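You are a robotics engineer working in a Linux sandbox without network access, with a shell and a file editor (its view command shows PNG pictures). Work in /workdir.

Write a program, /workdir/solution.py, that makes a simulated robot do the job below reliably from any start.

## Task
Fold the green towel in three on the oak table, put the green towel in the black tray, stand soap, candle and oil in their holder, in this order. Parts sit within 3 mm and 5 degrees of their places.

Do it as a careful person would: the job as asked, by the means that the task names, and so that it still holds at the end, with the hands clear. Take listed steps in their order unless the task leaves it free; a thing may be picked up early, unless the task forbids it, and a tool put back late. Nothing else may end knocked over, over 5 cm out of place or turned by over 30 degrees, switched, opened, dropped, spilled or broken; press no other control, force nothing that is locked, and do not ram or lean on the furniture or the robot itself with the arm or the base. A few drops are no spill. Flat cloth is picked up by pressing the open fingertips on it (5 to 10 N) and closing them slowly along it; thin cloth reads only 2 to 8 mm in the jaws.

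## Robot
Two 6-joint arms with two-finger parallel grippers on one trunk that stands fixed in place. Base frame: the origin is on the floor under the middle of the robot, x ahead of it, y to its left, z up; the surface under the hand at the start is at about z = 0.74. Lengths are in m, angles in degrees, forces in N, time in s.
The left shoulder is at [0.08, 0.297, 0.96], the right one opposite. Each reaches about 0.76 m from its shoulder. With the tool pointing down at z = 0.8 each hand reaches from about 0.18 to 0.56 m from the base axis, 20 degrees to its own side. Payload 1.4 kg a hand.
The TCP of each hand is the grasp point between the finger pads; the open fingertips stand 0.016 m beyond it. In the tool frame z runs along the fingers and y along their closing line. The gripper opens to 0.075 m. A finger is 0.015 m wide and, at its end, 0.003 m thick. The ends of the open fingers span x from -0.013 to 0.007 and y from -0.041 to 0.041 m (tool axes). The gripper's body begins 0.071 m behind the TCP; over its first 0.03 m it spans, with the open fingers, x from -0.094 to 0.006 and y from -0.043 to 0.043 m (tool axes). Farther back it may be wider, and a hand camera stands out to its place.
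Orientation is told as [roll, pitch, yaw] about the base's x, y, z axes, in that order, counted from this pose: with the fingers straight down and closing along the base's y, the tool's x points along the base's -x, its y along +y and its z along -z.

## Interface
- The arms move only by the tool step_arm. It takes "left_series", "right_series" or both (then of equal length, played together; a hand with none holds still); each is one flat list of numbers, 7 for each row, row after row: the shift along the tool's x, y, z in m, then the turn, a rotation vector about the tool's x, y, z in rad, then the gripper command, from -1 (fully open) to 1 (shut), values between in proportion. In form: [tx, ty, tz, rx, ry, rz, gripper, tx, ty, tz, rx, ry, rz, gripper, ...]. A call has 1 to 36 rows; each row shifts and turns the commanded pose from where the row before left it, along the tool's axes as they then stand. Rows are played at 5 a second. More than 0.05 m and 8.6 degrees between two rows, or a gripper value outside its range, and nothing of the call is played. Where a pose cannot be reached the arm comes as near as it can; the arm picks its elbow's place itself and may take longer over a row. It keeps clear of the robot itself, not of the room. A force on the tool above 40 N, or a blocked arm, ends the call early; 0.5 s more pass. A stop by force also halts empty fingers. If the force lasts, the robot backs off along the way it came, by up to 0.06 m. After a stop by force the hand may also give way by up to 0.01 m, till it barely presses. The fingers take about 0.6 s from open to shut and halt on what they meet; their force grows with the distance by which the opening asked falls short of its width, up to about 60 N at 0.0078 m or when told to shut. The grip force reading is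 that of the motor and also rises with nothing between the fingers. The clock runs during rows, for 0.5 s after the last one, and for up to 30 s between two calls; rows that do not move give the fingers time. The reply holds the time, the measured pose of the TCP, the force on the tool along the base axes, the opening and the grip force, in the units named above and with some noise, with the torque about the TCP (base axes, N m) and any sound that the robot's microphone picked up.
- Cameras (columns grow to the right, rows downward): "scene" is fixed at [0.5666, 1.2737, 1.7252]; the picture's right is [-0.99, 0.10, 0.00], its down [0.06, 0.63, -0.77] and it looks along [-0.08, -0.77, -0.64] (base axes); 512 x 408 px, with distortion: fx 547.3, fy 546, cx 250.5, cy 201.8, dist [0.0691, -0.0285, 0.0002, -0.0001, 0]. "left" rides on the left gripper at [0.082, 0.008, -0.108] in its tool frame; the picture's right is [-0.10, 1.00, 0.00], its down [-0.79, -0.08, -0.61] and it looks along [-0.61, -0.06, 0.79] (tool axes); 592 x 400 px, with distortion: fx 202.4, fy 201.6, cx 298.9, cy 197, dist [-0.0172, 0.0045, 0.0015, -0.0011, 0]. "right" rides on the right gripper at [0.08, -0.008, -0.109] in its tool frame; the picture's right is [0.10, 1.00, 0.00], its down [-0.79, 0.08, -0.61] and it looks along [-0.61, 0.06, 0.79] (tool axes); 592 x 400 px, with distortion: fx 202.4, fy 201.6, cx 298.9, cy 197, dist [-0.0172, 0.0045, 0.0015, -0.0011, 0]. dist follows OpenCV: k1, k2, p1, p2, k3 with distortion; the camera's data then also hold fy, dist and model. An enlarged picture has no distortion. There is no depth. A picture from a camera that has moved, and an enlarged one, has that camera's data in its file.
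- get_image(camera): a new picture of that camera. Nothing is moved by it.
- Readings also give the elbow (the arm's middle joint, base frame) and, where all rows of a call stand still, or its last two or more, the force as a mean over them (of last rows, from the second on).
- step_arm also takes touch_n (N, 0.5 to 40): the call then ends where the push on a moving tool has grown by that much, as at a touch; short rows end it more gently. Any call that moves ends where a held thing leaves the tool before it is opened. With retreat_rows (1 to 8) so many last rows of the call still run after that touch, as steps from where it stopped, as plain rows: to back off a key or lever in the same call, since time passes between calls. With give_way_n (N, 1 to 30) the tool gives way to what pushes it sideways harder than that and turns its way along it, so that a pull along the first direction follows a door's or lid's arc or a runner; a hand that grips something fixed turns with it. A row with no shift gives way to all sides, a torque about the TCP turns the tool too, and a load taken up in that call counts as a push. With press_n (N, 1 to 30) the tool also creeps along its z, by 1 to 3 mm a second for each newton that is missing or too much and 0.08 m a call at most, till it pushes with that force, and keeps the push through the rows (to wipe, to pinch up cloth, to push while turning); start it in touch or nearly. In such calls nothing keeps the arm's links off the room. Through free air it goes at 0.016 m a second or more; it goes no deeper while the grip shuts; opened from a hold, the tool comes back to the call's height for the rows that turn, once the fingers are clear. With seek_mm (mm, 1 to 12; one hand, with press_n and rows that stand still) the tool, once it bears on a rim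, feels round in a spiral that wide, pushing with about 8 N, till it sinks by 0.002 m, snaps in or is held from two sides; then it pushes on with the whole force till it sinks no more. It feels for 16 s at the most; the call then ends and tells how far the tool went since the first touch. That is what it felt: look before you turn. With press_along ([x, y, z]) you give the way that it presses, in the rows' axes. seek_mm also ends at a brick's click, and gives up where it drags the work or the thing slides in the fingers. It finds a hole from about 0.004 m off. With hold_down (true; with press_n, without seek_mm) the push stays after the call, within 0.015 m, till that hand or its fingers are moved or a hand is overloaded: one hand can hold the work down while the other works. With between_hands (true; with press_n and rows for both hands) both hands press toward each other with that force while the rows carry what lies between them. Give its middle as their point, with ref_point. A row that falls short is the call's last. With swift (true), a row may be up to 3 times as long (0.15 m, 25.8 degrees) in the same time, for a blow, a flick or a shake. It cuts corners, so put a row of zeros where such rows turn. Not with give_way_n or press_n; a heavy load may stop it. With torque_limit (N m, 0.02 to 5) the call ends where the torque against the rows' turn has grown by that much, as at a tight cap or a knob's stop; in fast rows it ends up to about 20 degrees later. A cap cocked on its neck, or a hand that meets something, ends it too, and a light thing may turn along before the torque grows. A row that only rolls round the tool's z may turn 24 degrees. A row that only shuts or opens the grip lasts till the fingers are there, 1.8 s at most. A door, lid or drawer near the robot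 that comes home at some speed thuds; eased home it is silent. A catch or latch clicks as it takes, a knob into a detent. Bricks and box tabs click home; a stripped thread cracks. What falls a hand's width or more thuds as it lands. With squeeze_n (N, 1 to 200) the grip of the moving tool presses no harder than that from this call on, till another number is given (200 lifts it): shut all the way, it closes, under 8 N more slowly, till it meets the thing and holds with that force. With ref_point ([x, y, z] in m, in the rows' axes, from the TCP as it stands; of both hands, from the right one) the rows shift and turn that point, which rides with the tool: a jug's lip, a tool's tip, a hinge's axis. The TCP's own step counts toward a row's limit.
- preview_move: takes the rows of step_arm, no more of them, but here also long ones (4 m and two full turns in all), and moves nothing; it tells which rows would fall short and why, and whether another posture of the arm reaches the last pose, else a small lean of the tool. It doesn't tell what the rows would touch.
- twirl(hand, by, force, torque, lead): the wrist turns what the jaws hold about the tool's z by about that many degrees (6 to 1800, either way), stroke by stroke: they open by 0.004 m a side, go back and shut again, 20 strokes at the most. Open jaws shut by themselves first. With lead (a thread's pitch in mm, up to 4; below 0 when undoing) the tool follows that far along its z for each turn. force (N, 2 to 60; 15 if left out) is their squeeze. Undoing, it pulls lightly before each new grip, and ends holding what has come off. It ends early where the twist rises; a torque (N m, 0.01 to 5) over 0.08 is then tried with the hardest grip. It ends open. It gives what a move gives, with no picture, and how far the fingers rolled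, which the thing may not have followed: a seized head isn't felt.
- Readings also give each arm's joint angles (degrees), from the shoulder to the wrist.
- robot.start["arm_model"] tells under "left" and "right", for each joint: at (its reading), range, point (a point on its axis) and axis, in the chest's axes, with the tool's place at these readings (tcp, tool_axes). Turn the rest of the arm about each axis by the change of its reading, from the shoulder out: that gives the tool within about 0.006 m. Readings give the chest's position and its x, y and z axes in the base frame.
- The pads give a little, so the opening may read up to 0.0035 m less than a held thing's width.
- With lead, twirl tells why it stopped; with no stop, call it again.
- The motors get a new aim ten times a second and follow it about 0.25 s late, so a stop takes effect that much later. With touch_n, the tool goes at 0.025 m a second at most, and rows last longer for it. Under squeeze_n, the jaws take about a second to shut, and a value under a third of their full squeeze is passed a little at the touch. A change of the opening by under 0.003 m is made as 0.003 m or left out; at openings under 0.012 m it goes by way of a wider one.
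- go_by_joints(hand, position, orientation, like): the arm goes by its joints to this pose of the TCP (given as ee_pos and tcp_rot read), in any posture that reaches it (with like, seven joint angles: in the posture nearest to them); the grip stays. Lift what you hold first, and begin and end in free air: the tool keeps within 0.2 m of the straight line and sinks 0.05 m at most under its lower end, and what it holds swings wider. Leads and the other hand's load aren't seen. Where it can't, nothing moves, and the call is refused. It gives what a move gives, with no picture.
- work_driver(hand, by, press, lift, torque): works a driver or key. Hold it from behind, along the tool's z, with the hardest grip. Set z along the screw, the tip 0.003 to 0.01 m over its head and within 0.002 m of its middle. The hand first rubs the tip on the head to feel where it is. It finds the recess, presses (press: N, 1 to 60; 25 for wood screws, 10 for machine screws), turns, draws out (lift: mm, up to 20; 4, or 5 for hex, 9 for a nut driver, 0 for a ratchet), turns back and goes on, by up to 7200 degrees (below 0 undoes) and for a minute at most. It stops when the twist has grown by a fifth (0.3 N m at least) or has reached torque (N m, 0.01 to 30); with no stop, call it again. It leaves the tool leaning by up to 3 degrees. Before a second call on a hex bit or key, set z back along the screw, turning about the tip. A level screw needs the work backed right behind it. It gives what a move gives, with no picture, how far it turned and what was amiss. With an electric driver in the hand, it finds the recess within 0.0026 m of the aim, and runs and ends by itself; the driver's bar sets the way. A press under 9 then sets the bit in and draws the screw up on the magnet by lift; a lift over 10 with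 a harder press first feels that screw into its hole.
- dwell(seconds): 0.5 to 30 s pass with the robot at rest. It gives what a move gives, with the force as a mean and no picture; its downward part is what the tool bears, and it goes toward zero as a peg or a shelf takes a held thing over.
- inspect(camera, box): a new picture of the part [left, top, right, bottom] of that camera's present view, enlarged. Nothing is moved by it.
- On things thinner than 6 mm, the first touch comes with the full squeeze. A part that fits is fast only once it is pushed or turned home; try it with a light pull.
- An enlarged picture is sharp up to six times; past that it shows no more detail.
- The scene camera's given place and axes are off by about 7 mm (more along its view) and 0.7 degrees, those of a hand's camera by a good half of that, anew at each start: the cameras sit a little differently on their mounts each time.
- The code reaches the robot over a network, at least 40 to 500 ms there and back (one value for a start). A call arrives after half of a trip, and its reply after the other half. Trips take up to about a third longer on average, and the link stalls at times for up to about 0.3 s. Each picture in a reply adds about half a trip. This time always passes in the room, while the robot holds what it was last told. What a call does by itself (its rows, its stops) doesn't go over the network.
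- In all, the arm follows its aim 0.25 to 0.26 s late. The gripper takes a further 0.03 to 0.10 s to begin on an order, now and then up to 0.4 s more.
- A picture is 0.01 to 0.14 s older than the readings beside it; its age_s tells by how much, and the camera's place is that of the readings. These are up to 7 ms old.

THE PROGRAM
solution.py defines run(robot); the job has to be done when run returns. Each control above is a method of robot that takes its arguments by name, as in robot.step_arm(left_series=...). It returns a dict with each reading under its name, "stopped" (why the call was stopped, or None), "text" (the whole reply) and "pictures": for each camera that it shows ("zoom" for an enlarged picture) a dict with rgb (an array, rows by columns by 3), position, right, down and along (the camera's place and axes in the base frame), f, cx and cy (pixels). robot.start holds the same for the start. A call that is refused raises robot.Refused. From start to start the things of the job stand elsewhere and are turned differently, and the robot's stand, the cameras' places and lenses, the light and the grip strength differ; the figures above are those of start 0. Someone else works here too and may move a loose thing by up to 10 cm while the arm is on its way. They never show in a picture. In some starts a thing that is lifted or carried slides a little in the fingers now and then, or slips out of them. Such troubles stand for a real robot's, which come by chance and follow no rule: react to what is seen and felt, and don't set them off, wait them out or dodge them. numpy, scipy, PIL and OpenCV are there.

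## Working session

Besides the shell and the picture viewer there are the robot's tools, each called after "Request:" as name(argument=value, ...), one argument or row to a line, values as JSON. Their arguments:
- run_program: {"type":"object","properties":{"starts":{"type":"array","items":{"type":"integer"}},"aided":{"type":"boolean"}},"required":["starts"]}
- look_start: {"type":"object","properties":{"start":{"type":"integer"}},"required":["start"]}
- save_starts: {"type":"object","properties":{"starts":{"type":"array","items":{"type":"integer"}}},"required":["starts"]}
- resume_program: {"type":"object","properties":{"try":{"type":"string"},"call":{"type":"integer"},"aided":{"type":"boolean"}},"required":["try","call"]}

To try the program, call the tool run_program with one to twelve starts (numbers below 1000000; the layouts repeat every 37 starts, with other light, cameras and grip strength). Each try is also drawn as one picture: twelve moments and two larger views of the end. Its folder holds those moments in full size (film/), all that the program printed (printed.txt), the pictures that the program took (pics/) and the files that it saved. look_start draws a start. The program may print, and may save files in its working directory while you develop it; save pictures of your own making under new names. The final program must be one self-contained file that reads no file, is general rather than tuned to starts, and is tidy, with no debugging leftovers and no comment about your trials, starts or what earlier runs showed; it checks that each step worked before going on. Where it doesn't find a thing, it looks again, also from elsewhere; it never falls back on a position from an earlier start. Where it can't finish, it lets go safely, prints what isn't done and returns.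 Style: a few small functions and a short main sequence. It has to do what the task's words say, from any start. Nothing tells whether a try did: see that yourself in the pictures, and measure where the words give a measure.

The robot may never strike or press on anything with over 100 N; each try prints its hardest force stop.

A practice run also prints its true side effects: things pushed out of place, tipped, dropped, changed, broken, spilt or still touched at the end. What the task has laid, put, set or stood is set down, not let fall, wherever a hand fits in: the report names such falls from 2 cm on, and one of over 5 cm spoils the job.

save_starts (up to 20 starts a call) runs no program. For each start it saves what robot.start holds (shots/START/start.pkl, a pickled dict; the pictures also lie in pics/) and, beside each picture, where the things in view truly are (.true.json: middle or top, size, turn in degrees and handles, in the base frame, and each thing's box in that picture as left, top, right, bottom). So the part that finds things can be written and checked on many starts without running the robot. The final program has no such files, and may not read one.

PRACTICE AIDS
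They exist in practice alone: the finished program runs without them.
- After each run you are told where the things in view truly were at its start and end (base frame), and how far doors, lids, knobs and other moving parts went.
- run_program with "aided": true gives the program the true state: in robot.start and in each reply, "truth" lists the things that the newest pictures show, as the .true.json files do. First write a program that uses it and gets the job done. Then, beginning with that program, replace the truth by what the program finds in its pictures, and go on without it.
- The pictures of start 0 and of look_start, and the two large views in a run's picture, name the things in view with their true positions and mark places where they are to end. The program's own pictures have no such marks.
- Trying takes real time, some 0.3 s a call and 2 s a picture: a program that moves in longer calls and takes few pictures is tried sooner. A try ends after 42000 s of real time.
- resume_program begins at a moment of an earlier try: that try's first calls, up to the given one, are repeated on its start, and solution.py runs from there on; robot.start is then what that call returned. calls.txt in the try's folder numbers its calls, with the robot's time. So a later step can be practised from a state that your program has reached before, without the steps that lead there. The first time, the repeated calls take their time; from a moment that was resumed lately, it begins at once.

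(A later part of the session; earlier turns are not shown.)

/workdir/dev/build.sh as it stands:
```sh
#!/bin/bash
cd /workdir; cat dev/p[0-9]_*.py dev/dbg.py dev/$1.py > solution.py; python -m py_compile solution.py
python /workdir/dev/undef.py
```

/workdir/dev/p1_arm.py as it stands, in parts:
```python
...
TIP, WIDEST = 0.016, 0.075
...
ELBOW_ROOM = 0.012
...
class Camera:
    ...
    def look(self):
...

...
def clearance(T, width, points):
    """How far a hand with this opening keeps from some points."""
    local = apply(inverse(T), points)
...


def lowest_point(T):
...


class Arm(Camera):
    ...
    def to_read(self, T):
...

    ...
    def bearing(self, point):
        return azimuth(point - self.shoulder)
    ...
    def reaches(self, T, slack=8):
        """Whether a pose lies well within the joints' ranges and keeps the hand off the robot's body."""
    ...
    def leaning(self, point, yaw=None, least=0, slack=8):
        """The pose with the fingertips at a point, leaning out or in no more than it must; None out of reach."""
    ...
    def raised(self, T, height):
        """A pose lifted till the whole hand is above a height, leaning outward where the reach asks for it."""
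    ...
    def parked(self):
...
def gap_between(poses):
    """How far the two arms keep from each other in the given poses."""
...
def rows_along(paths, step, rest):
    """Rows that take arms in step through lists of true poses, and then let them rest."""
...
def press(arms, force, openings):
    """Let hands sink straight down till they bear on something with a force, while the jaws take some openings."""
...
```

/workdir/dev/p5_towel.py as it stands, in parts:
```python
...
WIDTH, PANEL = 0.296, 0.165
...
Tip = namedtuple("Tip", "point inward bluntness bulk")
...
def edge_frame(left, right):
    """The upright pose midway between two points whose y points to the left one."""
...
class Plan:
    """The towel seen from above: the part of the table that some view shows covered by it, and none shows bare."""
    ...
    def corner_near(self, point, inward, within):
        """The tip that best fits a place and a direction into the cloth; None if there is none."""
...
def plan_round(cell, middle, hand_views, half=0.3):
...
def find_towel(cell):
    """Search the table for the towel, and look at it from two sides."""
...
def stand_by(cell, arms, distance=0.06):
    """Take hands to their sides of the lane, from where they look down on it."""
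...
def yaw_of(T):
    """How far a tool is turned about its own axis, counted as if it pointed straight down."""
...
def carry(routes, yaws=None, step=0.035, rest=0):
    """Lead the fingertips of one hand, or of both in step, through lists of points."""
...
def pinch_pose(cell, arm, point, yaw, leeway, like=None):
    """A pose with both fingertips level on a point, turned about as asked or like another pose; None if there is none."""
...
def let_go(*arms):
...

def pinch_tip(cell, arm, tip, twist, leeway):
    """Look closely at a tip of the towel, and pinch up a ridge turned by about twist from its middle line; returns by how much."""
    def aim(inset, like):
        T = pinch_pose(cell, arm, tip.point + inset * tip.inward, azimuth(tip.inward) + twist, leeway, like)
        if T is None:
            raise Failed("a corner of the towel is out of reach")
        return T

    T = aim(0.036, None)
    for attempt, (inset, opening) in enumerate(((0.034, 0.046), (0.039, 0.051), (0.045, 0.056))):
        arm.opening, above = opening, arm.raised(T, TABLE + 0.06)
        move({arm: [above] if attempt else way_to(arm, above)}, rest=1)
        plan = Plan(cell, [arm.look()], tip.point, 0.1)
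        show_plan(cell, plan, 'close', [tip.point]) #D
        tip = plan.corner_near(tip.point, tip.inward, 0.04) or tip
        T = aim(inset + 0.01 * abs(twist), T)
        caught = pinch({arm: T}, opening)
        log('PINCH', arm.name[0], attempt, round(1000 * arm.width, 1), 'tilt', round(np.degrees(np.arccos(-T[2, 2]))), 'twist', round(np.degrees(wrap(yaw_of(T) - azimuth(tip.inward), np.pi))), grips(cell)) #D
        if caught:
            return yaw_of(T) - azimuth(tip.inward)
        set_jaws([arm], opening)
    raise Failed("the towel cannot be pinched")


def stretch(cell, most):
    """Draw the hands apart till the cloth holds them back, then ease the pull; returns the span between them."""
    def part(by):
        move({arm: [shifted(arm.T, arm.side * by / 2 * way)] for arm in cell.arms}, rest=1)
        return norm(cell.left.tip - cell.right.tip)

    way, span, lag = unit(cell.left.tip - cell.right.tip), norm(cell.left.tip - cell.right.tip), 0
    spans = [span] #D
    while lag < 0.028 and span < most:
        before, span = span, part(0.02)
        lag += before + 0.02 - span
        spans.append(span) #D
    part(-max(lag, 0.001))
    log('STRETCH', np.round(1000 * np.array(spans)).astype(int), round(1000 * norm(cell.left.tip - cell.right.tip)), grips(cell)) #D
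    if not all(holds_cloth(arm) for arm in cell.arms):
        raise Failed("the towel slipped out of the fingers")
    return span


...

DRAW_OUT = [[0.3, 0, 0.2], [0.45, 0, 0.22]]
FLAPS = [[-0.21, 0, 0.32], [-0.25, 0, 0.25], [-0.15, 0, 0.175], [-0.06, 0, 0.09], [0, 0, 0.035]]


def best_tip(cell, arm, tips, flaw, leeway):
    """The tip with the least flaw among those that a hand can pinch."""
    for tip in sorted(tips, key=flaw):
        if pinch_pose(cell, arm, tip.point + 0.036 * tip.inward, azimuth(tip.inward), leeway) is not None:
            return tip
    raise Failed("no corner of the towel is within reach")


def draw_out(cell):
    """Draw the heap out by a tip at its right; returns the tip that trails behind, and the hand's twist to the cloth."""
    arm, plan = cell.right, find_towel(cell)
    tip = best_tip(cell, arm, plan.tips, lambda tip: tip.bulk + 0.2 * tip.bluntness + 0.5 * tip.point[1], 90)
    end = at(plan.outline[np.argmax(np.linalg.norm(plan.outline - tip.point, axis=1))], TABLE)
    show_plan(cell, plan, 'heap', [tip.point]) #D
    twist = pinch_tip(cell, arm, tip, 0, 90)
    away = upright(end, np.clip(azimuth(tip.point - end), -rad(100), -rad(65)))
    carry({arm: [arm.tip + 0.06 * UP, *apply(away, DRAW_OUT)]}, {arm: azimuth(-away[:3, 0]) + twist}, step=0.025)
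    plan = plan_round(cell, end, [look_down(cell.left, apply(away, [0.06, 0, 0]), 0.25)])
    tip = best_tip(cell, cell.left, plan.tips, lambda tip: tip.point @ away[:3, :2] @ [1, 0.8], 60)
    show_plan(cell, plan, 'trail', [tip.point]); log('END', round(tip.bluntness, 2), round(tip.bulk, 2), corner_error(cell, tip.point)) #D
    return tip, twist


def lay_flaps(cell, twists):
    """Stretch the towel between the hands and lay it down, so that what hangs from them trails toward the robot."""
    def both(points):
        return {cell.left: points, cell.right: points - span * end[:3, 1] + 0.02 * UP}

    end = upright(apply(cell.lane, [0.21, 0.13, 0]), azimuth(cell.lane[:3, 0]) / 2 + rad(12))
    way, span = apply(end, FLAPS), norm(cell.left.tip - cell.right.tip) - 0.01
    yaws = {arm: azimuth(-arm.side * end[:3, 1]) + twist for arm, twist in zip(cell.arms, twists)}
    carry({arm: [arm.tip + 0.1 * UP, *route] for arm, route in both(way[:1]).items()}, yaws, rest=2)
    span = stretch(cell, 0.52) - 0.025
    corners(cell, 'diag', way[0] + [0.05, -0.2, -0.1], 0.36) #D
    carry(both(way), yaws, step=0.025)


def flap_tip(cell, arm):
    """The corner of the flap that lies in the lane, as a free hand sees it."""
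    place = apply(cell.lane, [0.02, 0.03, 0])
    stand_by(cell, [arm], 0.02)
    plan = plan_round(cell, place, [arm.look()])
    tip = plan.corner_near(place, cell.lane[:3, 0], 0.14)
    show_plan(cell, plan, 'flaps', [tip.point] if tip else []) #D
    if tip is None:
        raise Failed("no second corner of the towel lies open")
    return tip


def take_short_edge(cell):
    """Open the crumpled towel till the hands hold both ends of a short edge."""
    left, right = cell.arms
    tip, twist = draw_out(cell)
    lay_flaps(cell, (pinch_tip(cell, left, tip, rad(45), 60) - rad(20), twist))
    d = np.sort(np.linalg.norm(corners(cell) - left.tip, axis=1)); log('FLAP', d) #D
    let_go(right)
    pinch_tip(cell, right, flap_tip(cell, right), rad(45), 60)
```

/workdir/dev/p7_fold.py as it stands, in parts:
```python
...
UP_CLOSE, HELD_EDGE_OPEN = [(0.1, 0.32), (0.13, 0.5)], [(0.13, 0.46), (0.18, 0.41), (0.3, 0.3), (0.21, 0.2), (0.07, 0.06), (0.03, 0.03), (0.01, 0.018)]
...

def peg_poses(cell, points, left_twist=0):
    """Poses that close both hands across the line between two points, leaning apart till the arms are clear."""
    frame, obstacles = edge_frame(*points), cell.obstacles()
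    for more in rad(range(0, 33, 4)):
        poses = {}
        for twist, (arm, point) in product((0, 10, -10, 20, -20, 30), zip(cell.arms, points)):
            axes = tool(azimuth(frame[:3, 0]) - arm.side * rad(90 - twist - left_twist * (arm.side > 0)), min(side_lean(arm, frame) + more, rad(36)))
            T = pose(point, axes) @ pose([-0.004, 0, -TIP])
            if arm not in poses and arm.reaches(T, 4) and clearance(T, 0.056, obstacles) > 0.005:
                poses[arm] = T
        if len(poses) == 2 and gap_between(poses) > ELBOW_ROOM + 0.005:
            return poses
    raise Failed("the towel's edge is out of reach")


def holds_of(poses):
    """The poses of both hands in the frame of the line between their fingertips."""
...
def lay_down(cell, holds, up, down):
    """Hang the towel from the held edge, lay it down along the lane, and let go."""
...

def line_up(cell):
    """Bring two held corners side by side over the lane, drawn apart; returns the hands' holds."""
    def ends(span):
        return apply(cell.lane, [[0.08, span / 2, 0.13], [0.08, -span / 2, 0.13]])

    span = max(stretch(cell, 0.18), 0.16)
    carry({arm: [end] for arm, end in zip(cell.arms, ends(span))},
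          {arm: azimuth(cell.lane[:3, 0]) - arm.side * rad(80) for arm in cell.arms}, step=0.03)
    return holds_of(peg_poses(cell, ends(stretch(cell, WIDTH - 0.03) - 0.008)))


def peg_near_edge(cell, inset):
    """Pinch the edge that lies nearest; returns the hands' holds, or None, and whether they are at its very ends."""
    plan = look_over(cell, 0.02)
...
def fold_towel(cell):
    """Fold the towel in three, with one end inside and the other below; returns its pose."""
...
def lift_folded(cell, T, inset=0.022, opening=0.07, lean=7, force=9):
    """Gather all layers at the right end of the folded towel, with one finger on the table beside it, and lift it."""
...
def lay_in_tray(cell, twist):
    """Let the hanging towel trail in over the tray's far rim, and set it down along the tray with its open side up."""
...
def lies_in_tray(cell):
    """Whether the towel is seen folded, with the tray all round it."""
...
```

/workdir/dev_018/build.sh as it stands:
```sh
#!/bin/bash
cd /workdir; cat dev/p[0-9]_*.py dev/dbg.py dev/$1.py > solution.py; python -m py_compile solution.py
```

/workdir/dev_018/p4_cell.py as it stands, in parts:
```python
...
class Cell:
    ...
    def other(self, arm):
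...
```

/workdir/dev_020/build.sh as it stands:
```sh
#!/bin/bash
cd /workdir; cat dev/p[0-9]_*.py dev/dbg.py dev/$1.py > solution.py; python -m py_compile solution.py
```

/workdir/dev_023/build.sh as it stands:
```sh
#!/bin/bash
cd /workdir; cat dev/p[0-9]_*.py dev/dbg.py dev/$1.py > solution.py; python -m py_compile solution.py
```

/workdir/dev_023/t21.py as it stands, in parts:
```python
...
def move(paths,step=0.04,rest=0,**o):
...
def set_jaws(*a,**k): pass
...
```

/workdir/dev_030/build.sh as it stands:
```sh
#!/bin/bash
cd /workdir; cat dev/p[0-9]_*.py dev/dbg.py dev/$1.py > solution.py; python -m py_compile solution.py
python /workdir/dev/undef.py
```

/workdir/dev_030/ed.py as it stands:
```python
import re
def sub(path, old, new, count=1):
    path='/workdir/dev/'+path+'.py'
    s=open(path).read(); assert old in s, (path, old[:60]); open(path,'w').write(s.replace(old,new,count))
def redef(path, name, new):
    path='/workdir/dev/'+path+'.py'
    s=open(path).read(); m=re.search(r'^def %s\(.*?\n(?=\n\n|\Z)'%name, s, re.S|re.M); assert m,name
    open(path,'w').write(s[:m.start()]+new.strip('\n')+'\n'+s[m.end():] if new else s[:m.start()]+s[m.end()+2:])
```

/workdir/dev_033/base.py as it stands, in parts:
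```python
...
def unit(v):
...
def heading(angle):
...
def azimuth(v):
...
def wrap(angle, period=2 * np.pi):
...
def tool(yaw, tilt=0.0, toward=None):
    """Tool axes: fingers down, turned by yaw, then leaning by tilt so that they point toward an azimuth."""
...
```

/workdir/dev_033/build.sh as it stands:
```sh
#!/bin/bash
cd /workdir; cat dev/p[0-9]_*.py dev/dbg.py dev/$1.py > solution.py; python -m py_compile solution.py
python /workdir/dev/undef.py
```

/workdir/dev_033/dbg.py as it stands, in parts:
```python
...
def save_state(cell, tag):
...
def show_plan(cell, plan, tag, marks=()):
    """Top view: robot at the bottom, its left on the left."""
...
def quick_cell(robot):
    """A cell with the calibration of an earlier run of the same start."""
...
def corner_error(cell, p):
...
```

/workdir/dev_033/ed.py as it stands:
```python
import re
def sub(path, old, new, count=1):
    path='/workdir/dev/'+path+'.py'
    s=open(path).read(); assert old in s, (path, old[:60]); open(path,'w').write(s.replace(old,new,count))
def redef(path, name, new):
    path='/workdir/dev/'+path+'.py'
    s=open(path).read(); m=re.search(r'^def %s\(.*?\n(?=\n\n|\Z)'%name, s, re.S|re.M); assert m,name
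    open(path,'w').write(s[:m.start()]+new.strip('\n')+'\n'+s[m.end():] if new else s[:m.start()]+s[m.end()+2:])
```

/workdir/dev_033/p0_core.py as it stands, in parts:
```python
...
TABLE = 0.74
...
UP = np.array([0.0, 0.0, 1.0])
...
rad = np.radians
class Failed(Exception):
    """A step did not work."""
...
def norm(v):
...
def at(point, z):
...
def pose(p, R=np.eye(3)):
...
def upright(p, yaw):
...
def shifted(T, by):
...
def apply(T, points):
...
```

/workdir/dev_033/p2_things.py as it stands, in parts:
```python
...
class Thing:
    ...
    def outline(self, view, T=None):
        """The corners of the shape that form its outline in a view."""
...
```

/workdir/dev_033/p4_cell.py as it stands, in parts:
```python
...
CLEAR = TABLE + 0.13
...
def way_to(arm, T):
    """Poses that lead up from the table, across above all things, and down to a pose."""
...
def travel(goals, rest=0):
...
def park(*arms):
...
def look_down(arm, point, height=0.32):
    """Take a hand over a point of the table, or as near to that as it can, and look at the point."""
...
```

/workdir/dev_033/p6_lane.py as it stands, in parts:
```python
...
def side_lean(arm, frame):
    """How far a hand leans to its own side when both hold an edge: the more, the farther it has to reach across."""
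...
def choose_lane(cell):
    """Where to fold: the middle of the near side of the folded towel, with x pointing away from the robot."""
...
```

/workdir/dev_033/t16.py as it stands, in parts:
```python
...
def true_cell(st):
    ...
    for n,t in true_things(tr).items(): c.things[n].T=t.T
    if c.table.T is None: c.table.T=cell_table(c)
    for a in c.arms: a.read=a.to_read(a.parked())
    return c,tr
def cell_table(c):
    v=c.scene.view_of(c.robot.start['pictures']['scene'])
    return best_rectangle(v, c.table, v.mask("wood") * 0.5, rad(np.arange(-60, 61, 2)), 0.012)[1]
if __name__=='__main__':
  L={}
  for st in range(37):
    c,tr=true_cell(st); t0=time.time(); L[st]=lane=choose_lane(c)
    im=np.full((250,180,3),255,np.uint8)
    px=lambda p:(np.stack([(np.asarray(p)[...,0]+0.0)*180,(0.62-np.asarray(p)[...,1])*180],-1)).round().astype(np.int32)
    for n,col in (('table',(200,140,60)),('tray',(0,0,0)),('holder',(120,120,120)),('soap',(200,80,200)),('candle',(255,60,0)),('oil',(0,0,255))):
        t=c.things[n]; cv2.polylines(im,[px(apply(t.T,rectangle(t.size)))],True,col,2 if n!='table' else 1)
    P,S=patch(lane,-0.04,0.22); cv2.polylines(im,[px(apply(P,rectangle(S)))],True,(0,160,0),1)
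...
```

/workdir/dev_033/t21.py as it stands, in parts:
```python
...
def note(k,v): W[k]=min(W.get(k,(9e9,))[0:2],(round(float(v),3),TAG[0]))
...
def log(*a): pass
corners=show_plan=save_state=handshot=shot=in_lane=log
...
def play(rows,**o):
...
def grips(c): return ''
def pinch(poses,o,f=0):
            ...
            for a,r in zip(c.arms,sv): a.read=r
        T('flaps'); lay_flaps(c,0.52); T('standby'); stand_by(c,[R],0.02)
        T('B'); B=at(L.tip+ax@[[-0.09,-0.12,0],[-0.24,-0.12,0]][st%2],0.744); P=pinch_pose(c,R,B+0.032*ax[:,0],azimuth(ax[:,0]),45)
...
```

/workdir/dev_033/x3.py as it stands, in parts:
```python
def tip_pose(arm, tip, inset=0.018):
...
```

View /workdir/tmp/a.png

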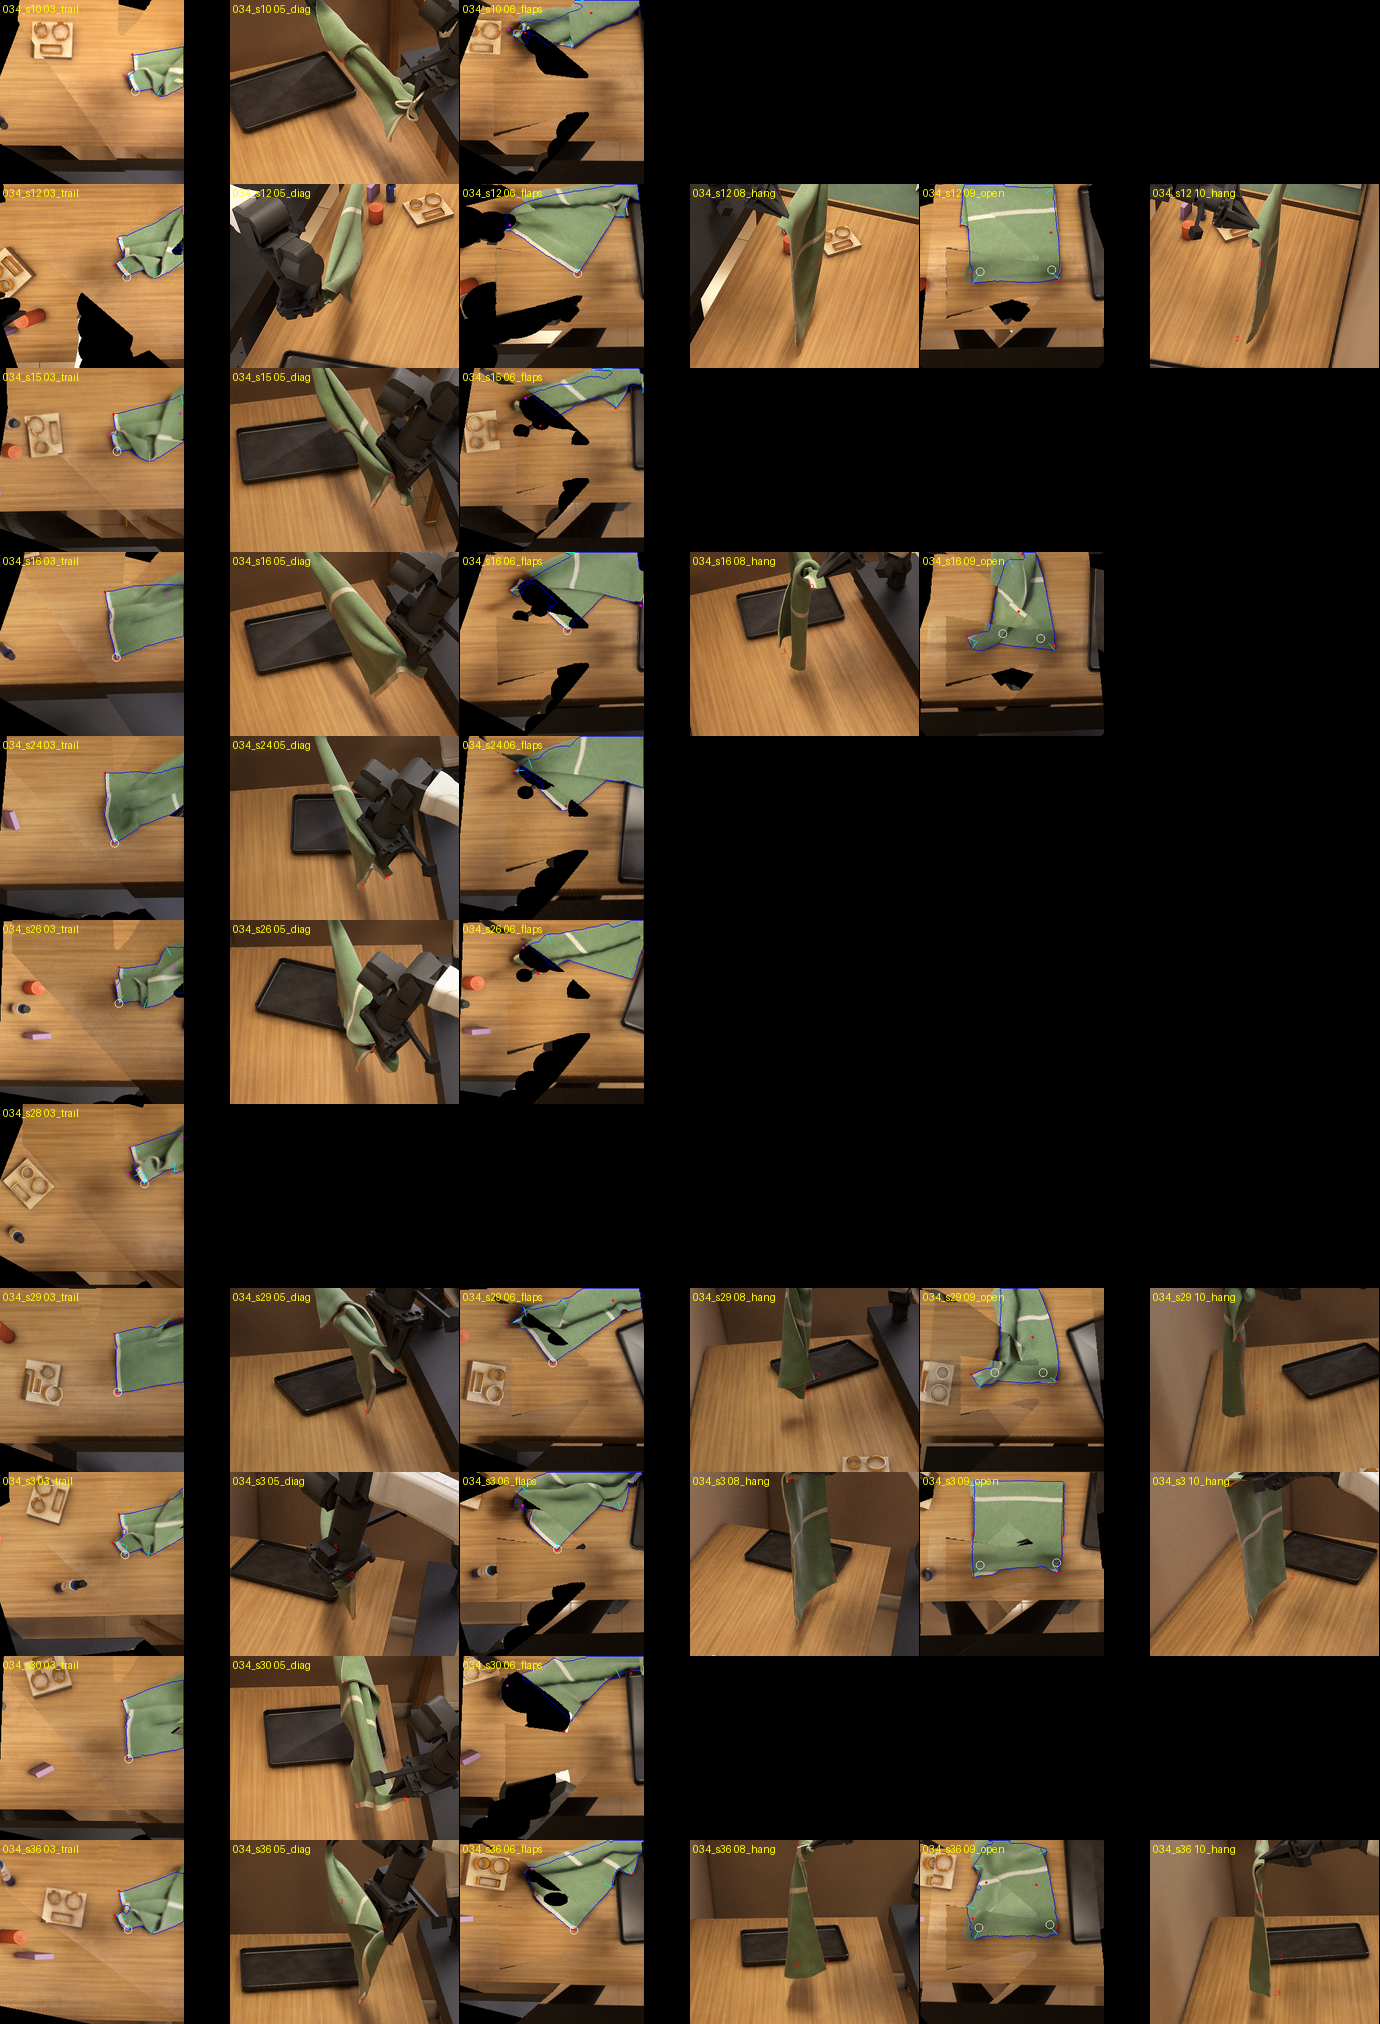

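```bash
cd /workdir/dev
python - <<'E'
from ed import *
redef('p5_towel','pinch_tip','''
def pinch_tip(cell, arm, tip, twist, leeway):
    """Look closely at a tip of the towel, and pinch up a ridge turned by about twist from its middle line; returns by how much."""
    def aim(inset, like):
        T = tip_pose(cell, arm, tip, twist, leeway, inset, like)
        if T is None:
            raise Failed("a corner of the towel is out of reach")
        return T

    T = aim(0.036, None)
    for attempt, (inset, opening) in enumerate(((0.034, 0.046), (0.039, 0.051), (0.045, 0.056))):
        arm.opening, above = opening, arm.raised(T, TABLE + 0.06)
        move({arm: [above] if attempt else way_to(arm, above)}, rest=1)
        plan = Plan(cell, [arm.look()], tip.point, 0.1)
        show_plan(cell, plan, 'close', [tip.point]) #D
        tip = plan.corner_near(tip.point, tip.inward, 0.04) or tip
        T = aim(inset, T)
        caught = pinch({arm: T}, opening)
        log('P', arm.name[0], attempt, round(1000 * arm.width, 1), 't', round(np.degrees(np.arccos(-T[2, 2]))), 'w', round(np.degrees(wrap(yaw_of(T) - azimuth(tip.inward), np.pi))), grips(cell)) #D
        if caught:
            return yaw_of(T) - azimuth(tip.inward)
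        set_jaws([arm], opening)
    raise Failed("the towel cannot be pinched")
''')
sub('p5_towel','def pinch_tip(','''def tip_pose(cell, arm, tip, twist, leeway, inset=0.036, like=None):
    point = tip.point + inset * (1 + 0.27 * abs(twist)) * heading(azimuth(tip.inward) - twist / 5)
    return pinch_pose(cell, arm, point, azimuth(tip.inward) + twist, leeway, like)


def pinch_tip(''')
sub('p5_towel',"log('STRETCH', np.round(1000 * np.array(spans)).astype(int), round(1000 * norm(cell.left.tip - cell.right.tip)), grips(cell))","log('S', round(1000 * span), grips(cell))")
sub('p5_towel',"    spans = [span] #D\n","");sub('p5_towel',"        spans.append(span) #D\n","")
sub('p5_towel','[0.45, 0, 0.22]]','[0.43, 0, 0.22]]')
redef('p5_towel','best_tip','''
def best_tip(cell, arm, tips, flaw, leeway):
    """The tip with the least flaw among those that a hand can pinch."""
    for tip in sorted(tips, key=flaw):
        if tip_pose(cell, arm, tip, 0, leeway) is not None:
            return tip
    raise Failed("no corner of the towel is within reach")


def slide(cell, start, goal):
    """Press two fingertips on the towel and push it across the table."""
    arm = min(cell.arms, key=lambda arm: norm(start - arm.shoulder))
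    near = min(0.64 - norm((start - arm.shoulder)[:2]), 0) * heading(arm.bearing(start))
    path = [arm.leaning(at(point + near, TABLE + 0.04), arm.bearing(start)) for point in np.linspace(start, goal, 6)]
    if any(T is None for T in path):
        raise Failed("the towel is out of reach")
    park(arm.other)
    arm.opening = 0.05
    travel({arm: path[0]}, rest=1)
    press([arm], 5, [0.05] * 8)
    sunk = (arm.tip[2] - TABLE - 0.04) * UP
    log('SLIDE', arm.name, start[:2], goal[:2], round(arm.tip[2] - TABLE, 3)) #D
    play(rows_along({arm: [shifted(T, sunk) for T in path]}, 0.012, 1), press_n=5)
    move({arm: [arm.raised(arm.T, CLEAR)]})


def fetch_heap(cell):
    """Bring the towel to where both hands reach it well; returns its plan."""
    goal, plan = apply(cell.lane, [0.06, np.clip(0.06 - cell.lane[1, 3], -0.04, 0.09), 0]), find_towel(cell)
    for _ in range(2):
        middle = at(plan.grid[plan.mask].mean(0), TABLE)
        if norm(middle - goal) < 0.045:
            break
        slide(cell, middle, goal)
        plan = find_towel(cell)
    return plan
''')
redef('p5_towel','draw_out','''
def draw_out(cell):
    """Draw the heap out by a tip at its right; returns the far corner that trails behind, and the hand's twist to the cloth."""
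    arm, plan = cell.right, fetch_heap(cell)
    tip = best_tip(cell, arm, plan.tips, lambda tip: tip.bulk + 0.2 * tip.bluntness + 0.5 * tip.point[1], 90)
    end = at(plan.outline[np.argmax(np.linalg.norm(plan.outline - tip.point, axis=1))], TABLE)
    show_plan(cell, plan, 'heap', [tip.point]) #D
    twist = pinch_tip(cell, arm, tip, 0, 90)
    away = upright(end, np.clip(azimuth(tip.point - end), -rad(100), -rad(65)))
    carry({arm: [arm.tip + 0.06 * UP, *apply(away, DRAW_OUT)]}, {arm: azimuth(-away[:3, 0]) + twist}, step=0.025)
    plan = plan_round(cell, apply(away, [0.12, 0, 0]), [look_down(cell.left, apply(away, [0.1, 0.04, 0]), 0.25)])
    tip = min(plan.tips, key=lambda tip: tip.point @ away[:3, :2] @ [1, -0.8])
    show_plan(cell, plan, 'trail', [tip.point]); log('END', tip.point[:2].round(2), round(np.degrees(azimuth(tip.inward))), round(tip.bluntness, 2), corner_error(cell, tip.point)) #D
    return tip, twist
''')
redef('p5_towel','lay_flaps','''
def lay_flap(cell, twists):
    """Stretch the towel between the hands and lay it down trailing toward the robot; returns where its left corner is due."""
    def both(points):
        return {cell.left: points, cell.right: points - span * end[:3, 1] + 0.03 * UP}

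    end = upright(apply(cell.lane, [0.25, 0.05, 0]), azimuth(cell.lane[:3, 0]) / 2 + rad(14))
    end = shifted(end, min(0.64 - norm((end[:3, 3] - cell.left.shoulder)[:2]), 0) * heading(cell.left.bearing(end[:3, 3])))
    way, span = apply(end, FLAPS), norm(cell.left.tip - cell.right.tip) - 0.01
    yaws = {arm: azimuth(-arm.side * end[:3, 1]) + twist for arm, twist in zip(cell.arms, twists)}
    carry({arm: [arm.tip + 0.1 * UP, *route] for arm, route in both(way[:1]).items()}, yaws, rest=2)
    span = stretch(cell, 0.52) - 0.02
    corners(cell, 'diag', way[0] + [0.05, -0.2, -0.1], 0.36) #D
    carry(both(way), yaws, step=0.025)
    return end @ pose([-0.24, -0.03, 0])
''')
redef('p5_towel','flap_tip','''
def flap_tip(cell, arm, place):
    """The corner that lies about where it is due, as a free hand sees it."""
    plan = plan_round(cell, apply(place, [0.1, -0.1, 0]), [look_down(arm, place[:3, 3], 0.22)])
    tip = plan.corner_near(place[:3, 3], place[:3, 0] - 0.6 * place[:3, 1], 0.14)
    show_plan(cell, plan, 'flaps', [tip.point] if tip else []) #D
    if tip is None:
        raise Failed("no second corner of the towel lies open")
    return tip
''')
redef('p5_towel','take_short_edge','''
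def take_short_edge(cell):
    """Open the crumpled towel till the hands hold both ends of a short edge, pinched from the same face."""
    left, right = cell.arms
    tip, twist = draw_out(cell)
    place = lay_flap(cell, (pinch_tip(cell, left, tip, -rad(45), 15) - rad(45), twist))
    d = np.sort(np.linalg.norm(corners(cell) - left.tip, axis=1)); log('FLAP', d[1].round(3)) #D
    let_go(right)
    pinch_tip(cell, right, flap_tip(cell, right, place), rad(45), 30)
''')
sub('p5_towel','FLAPS = [[-0.21, 0, 0.32], [-0.25, 0, 0.25], [-0.15, 0, 0.175], [-0.06, 0, 0.09], [0, 0, 0.035]]','FLAPS = [[-0.21, 0, 0.34], [-0.26, 0, 0.27], [-0.16, 0, 0.19], [-0.06, 0, 0.09], [0, 0, 0.035]]')
redef('p7_fold','peg_poses','''
def peg_poses(cell, points, turned=()):
    """Poses that close both hands across the line between two points, leaning apart till the arms are clear."""
    frame, obstacles = edge_frame(*points), cell.obstacles()
    for more in rad(range(0, 33, 4)):
        poses = {}
        for twist, (arm, point) in product((0, 10, -10, 20, -20, 30, -30, -40), zip(cell.arms, points)):
            inward = azimuth(frame[:3, 0]) - arm.side * rad(90 - twist)
            axes = tool(inward + np.pi * (arm in turned), min(side_lean(arm, frame) + more, rad(36)), inward)
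            T = pose(point, axes) @ pose([-0.004, 0, -TIP])
            if arm not in poses and arm.reaches(T, 4 + 4 * (arm in turned)) and clearance(T, 0.056, obstacles) > 0.005:
                poses[arm] = T
        if len(poses) == 2 and gap_between(poses) > ELBOW_ROOM + 0.005:
            return poses
    raise Failed("the towel's edge is out of reach")
''')
redef('p7_fold','line_up','''
def line_up(cell):
    """Bring two held corners side by side over the lane, drawn apart; returns the hands' holds."""
    def ends(distance, height):
        return apply(cell.lane, [[distance, span / 2, height], [distance, -span / 2, height]])

    turned = [arm for arm in cell.arms if heading(yaw_of(arm.T)) @ (arm.other.tip - arm.tip) < 0]
    span = max(stretch(cell, 0.2), 0.16)
    carry({arm: [arm.tip + 0.07 * UP, end] for arm, end in zip(cell.arms, ends(0.1, 0.16))},
          {arm: azimuth(cell.lane[:3, 0]) + arm.side * rad(90 if arm in turned else -90) for arm in cell.arms}, step=0.03)
    span = stretch(cell, WIDTH - 0.03) - 0.008
    return holds_of(peg_poses(cell, ends(*HELD_EDGE_OPEN[-1]), turned))
''')
E
cat t21.py; cat off.py
```

```text
__name__='x'
exec(open('/workdir/dev/t16.py').read())
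W={}
def note(k,v): W[k]=min(W.get(k,(9e9,))[0:2],(round(float(v),3),TAG[0]))
TAG=['']
def log(*a): pass
corners=show_plan=save_state=handshot=shot=in_lane=log
_wr=Arm.within_range
def wr(s,T):
    U=_wr(s,T); note('clip',-norm((U-T)[:3,3])); note('clipdeg',-np.degrees(norm(turn_between(U,T)))); return U
Arm.within_range=wr
def play(rows,**o):
    for i in range(len(next(iter(rows.values())))):
        for a in rows: a.read,a.opening=rows[a][i]
        P={a:a.T for a in C.arms}; note('gap',gap_between(P))
        for a in rows:
            h=a.balls(P[a])[10:]; note('body',(np.linalg.norm(np.maximum(np.abs(h[:,:3])-BODY,0),axis=1)-h[:,3]).min())
            note('obst',clearance(P[a],0.0,OB))
def holds_cloth(a): return True
def grips(c): return ''
def pinch(poses,o,f=0):
    move({a:[T,shifted(T,0.02*UP)] for a,T in poses.items()}); return True
for st in map(int,sys.argv[1:]) if sys.argv[1:] else range(37):
    C,tr=true_cell(st); c=C; c.lane=lane=choose_lane(c); W.clear(); L,R=c.arms; out=[]; ax=lane[:3,:3]
    n=0
    for k in ITEMS:
        if in_the_way(c,lane,c.things[k].middle): c.things[k].T=upright([0.4,0.8,TABLE],0); n+=1
    OB=c.obstacles()
    def T(t): TAG[0]=t
    try:
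        h=c.arms[st%2]; o=h.other; h.read=h.to_read(h.leaning(np.array([0.5,0.1*h.side,0.76]),-h.side*0.7)); T('hang'); hang_up(h,way_up(h,np.array([0.48,0,0.74])),heading(st)); T('swing')
        if st%4>1:
            pv=pose(apply(h.T,WRIST)); move({h:[pv@upright(0,y)@inverse(pv)@h.T for y in np.linspace(0,h.side*rad(50),6)[1:]]})
        T('views')
        for tw in SIDE_VIEWS*o.side: move({o:o.arc(level_pose(o,at(h.tip,0.96)-0.18*heading(tw),tw))})
        T('grasp'); tw=SIDE_VIEWS[st%3]*o.side; move({o:o.arc(level_pose(o,at(h.tip,0.94)-0.11*heading(tw),tw))}); move({o:[level_pose(o,at(h.tip,0.95),tw)]})
        if st<12: out.append('lvl%d'%np.degrees(np.arccos(-o.T[2,2])))
        T('level'); level_hands(c,h); stretch(c,0.53)
        if st%3==0:
            sv=[a.read for a in c.arms]; T('away'); draw_away(h); T('hang2'); hang_up(o,[],heading(yaw_of(o.T))); tw=SIDE_VIEWS[0]*h.side; T('views2'); move({h:h.arc(level_pose(h,at(o.tip,0.96)-0.18*heading(tw),tw))}); T('away2'); draw_away(h)
            for a,r in zip(c.arms,sv): a.read=r
        T('flaps'); lay_flaps(c,0.52); T('standby'); stand_by(c,[R],0.02)
        T('B'); B=at(L.tip+ax@[[-0.09,-0.12,0],[-0.24,-0.12,0]][st%2],0.744); P=pinch_pose(c,R,B+0.032*ax[:,0],azimuth(ax[:,0]),45)
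        if P is None: raise Failed('B')
        travel({R:P}); T('stretch'); holds=line_up(c)
        T('back'); lay_down(c,widened(holds,-0.03),UP_CLOSE,HELD_EDGE_OPEN); T('standby'); stand_by(c,c.arms,0.02)
        T('near2'); holds=peg(c,apply(lane,[[0,0.08,0.004],[0,-0.08,0.004]])); T('back2'); lay_down(c,holds,UP_CLOSE,HELD_EDGE_OPEN); stand_by(c,c.arms,0.02)
        T('near'); holds=peg(c,apply(lane,[[-0.01,0.123,0.004],[-0.01,-0.123,0.004]])); T('forth'); lay_down(c,holds,UP_FAR,FREE_EDGE_OPEN); T('standby'); stand_by(c,c.arms,0.16)
        T('third'); holds=peg(c,apply(lane,[[0.125,0.123,0.004],[0.125,-0.123,0.004]]))
        T('fold'); lead(holds,lane,UP_DOUBLED); lead(holds,lane,FIRST_LAYER); lead(holds,lane,UPPER_LAYERS); T('stroke')
        move({a:[U,shifted(U,0.05*UP)] for a,H in holds.items() for U in [lane@pose([PANEL+0.033,0,0.024],turn([0,-0.25,0]))@H]}); stand_by(c,c.arms,0.08)
        T('lift'); H=lift_folded(c,lane@upright([0.085,0,0],np.pi/2)); T('tray'); lay_in_tray(c,H)
    except Failed as e: out.append('FAIL %s %s'%(TAG[0],e))
    print(st,lane[:2,3].round(2),round(np.degrees(azimuth(ax[:,0]))),'n%d'%n,*out,*['%s %s %s'%(k,*v) for k,v in W.items() if v[0]<{'gap':0.006,'clip':-0.004,'clipdeg':-4,'body':-0.005,'obst':0.01}[k]])
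# offline helpers
import glob
exec(''.join(open(f).read() for f in sorted(glob.glob('/workdir/dev/p[0-9]_*.py'))))
import pickle,json,time,sys
from PIL import Image
np.set_printoptions(precision=3,suppress=True,linewidth=220)
NAMES={'table':'oak table','tray':'black tray','holder':'stone holder','soap':'guest soap','candle':'votive candle','oil':'bath oil','towel':'green towel'}
def load(d):
    out=[]
    with open(d+'/dump.pkl','rb') as f:
        while True:
            try: out.append(pickle.load(f))
            except EOFError: return out
class Fake:
    def __init__(s,start): s.start=start
def img(v): return np.ascontiguousarray((np.clip(v.rgb,0,1)*255).astype(np.uint8))
def sheet(ims,cols,w,path='/workdir/tmp/a.png'):
    h=max(int(im.shape[0]*w/im.shape[1]) for im in ims);W=Image.new('RGB',(w*min(cols,len(ims)),h*((len(ims)+cols-1)//cols)))
    for k,im in enumerate(ims): W.paste(Image.fromarray(im).resize((w,int(im.shape[0]*w/im.shape[1])),Image.LANCZOS),(w*(k%cols),h*(k//cols)))
    W.save(path)
def draw(im,v,pts,col=(0,255,255),closed=True):
    cv2.polylines(im,[(np.clip(v.pixels(pts),-1e4,1e4)*16).round().astype(np.int32)],closed,col,1,cv2.LINE_AA,4)
def true_things(truth):
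    th=new_things();tr={t['name']:t for t in truth}
    for n,t in th.items():
        k=tr.get(NAMES[n]) or (tr.get('guest tray') if n=='tray' else None)
        if k: t.T=upright(at(k.get('centre',k.get('top')),TABLE),rad(k['yaw']+(90 if n in('table','tray') else 0)))
    return th
def picture(f):
    p=json.load(open(f[:-4]+'.json'));p['rgb']=np.asarray(Image.open(f).convert('RGB'));return p
def fake_cell(st): return Cell(Fake(pickle.load(open(f'/workdir/shots/{st}/start.pkl','rb'))))
def run_cell(d,tag='cal'):
    s=pickle.load(open(f'{d}/state_{tag}.pkl','rb')); c=Cell(Fake(s['start']))
    for cam,e in zip((c.left,c.right,c.scene),s['errors']): cam.errors=e
    for k,T in s['things'].items(): c.things[k].T=T
    return c
```

```bash
cd /workdir/dev && python - <<'E'
s=open('t21.py').read()
a=s.index("        h=c.arms[st%2]"); b=s.index("        T('near2')")
new='''        for a in c.arms: a.read=a.to_read(a.parked())
        goal=apply(lane,[0.06,np.clip(0.06-lane[1,3],-0.04,0.09),0]); mid=at(tr['green towel']['centre'],TABLE) if isinstance(tr,dict) else at([t for t in tr if t['name']=='green towel'][0]['centre'],TABLE)
        T('slide'); slide(c,mid,goal); park(*c.arms); out.append('d%d'%(100*norm(mid-goal)))
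        def take(arm,p,az,tw,lee):
            P=tip_pose(c,arm,Tip(at(p,0.744),heading(rad(az)),0,0),rad(tw),lee)
            if P is None: raise Failed('pose')
            travel({arm:P}); out.append('t%d'%np.degrees(np.arccos(-P[2,2]))); return yaw_of(P)-rad(az)
        T('c2'); twist=take(R,goal+[0.1,-0.11,0],120,0,90); away=upright(goal+[-0.1,0.08,0],rad(-65))
        T('draw'); carry({R:[R.tip+0.06*UP,*apply(away,DRAW_OUT)]},{R:azimuth(-away[:3,0])+twist}); T('look'); look_down(L,apply(away,[0.1,0.04,0]),0.25)
        T('c1'); tw=take(L,goal+[0.03,-0.01,0],[-135,-115][st%2],-45,15); T('flap'); place=lay_flap(c,(tw-rad(45),twist)); let_go(R); T('look2'); look_down(R,place[:3,3],0.22)
        T('c0'); take(R,apply(place,[[-0.03,0.05,0],[0.02,-0.03,0]][st%2]),[-35,-10][st%2],45,30); T('line'); holds=line_up(c); out.append('y%d'%np.degrees(yaw_of(holds[L])))
        T('back'); lay_down(c,holds,UP_CLOSE,HELD_EDGE_OPEN); T('standby'); stand_by(c,c.arms,0.02)
'''
s=s[:a]+new+s[b:]
s=s.replace("for st in map","""Arm.look=lambda s:None
def press(*a): pass
def stretch(c,most):
    sp=min(most,0.44 if most>0.3 else 0.25); w=c.left.tip-c.right.tip
    if sp>norm(w): move({a:[shifted(a.T,a.side*(sp-norm(w))/2*unit(w))] for a in c.arms})
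    return max(sp,norm(w))
for st in map""").replace("note('obst',","note('low',lowest_point(P[a])-TABLE+0.02);note('obst',").replace("'obst':0.01","'obst':0.01,'low':0.015")
open('t25.py','w').write(s)
E
(python t25.py $(seq 0 18) > ../tmp/o1 & python t25.py $(seq 19 36) > ../tmp/o2; wait; cat ../tmp/o1 ../tmp/o2)
```

```text
Traceback (most recent call last):
  File "/workdir/dev/t25.py", line 30, in <module>
    C,tr=true_cell(st); c=C; c.lane=lane=choose_lane(c); W.clear(); L,R=c.arms; out=[]; ax=lane[:3,:3]
         ~~~~~~~~~^^^^
  File "<string>", line 4, in true_cell
IndexError: list index out of range
Traceback (most recent call last):
  File "/workdir/dev/t25.py", line 30, in <module>
    C,tr=true_cell(st); c=C; c.lane=lane=choose_lane(c); W.clear(); L,R=c.arms; out=[]; ax=lane[:3,:3]
         ~~~~~~~~~^^^^
  File "<string>", line 4, in true_cell
IndexError: list index out of range
```

```bash
cd /workdir && head -12 dev/t16.py; (python dev/t25.py $(seq 0 18) > tmp/o1 & python dev/t25.py $(seq 19 36) > tmp/o2; wait; cat tmp/o1 tmp/o2)
```

```text
exec(open('/workdir/dev/off.py').read())
ims=[]
def true_cell(st):
    c=fake_cell(st); f=sorted(glob.glob(f'shots/{st}/pics/*scene*.true.json'))[0]; tr=json.load(open(f)); tr=tr if isinstance(tr,list) else tr['things']
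    for n,t in true_things(tr).items(): c.things[n].T=t.T
    if c.table.T is None: c.table.T=cell_table(c)
    for a in c.arms: a.read=a.to_read(a.parked())
    return c,tr
def cell_table(c):
    v=c.scene.view_of(c.robot.start['pictures']['scene'])
    return best_rectangle(v, c.table, v.mask("wood") * 0.5, rad(np.arange(-60, 61, 2)), 0.012)[1]
if __name__=='__main__':
0 [0.34 0.03] 0 n1 d13 t0 t0 t4 y90 gap 0.004 line
1 [ 0.33 -0.04] 0 n1 d19 t0 t0 t0 y80
2 [ 0.33 -0.06] 0 n2 d29 t0 t0 t0 y80
3 [ 0.34 -0.1 ] 0 n0 d9 t0 t0 t15 y-90
4 [ 0.3  -0.17] 0 n1 d17 t0 t0 t11 y-90
5 [ 0.3  -0.26] 0 n2 d22 t0 FAIL c1 pose
6 [ 0.36 -0.05] 0 n1 d21 t0 t0 t0 y80
7 [ 0.33 -0.04] 0 n2 d18 t0 t0 t0 y80
8 [ 0.37 -0.09] 0 n1 d13 t0 t11 t0 y80 body -0.042 tray
9 [ 0.37 -0.04] 0 n1 d20 t7 t4 t0 y80
10 [ 0.32 -0.14] 0 n0 d6 t0 t0 t11 y-90
11 [ 0.33 -0.07] 0 n2 d16 t0 t0 t0 y80
12 [ 0.33 -0.05] 0 n0 d15 t0 t0 t0 y80
13 [ 0.33 -0.05] 0 n2 d15 t0 t0 t0 y80
14 [ 0.31 -0.22] 0 n3 d34 t0 t27 t0 y60 obst 0.009 back
15 [ 0.34 -0.03] 0 n0 d9 t0 t0 t0 y80
16 [ 0.33 -0.05] 0 n0 d5 t0 t0 t0 y80
17 [ 0.34 -0.03] 0 n2 d27 t0 t0 t0 y80
18 [ 0.3  -0.27] 0 n1 d17 t0 FAIL c1 pose
19 [ 0.33 -0.01] 0 n0 d15 t0 t0 t0 y80
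20 [ 0.36 -0.04] -10 n1 d11 t4 t4 t0 y89 FAIL lift the folded towel is out of reach
21 [0.34 0.1 ] 0 n1 d16 t0 t0 t7 y90
22 [ 0.34 -0.05] 0 n3 d33 t0 t0 t0 y80
23 [ 0.3  -0.27] 0 n3 d22 t0 FAIL c1 pose
24 [ 0.33 -0.03] 0 n0 d7 t0 t0 t0 y80
25 [ 0.33 -0.18] 0 n1 d21 t0 t32 t0 y70
26 [ 0.33 -0.03] 0 n0 d11 t0 t0 t0 y80
27 [ 0.32 -0.14] 0 n1 d21 t0 t0 t15 y-90
28 [ 0.33 -0.06] 0 n0 d16 t0 t0 t0 y80
29 [0.32 0.16] 0 n0 d7 t0 t0 t15 y90
30 [ 0.32 -0.12] 0 n0 d11 t0 t7 t0 y70
31 [0.33 0.01] 0 n2 d5 t0 t0 t0 y90
32 [ 0.34 -0.03] 0 n1 d8 t0 t0 t0 y80
33 [ 0.34 -0.09] 0 n1 d24 t0 t0 t19 y-90
34 [ 0.33 -0.22] 0 n2 d14 t0 t32 t0 y60
35 [ 0.33 -0.07] 0 n1 d19 t0 t0 t0 y80
36 [ 0.33 -0.05] 0 n0 d15 t0 t0 t0 y80
```

```bash
cd /workdir/dev && cat > x18.py <<'E'
def experiment(robot):
    cell = quick_cell(robot); cell.lane = choose_lane(cell)
    def go():
        T = fold_towel(cell)
        cell.extra['pack'] = T; save_state(cell, 'pack')
        lay_in_tray(cell, lift_folded(cell, T))
        log('DONE', lies_in_tray(cell))
    attempt(go)
E
./build.sh x18
```

```text
(no output)
```

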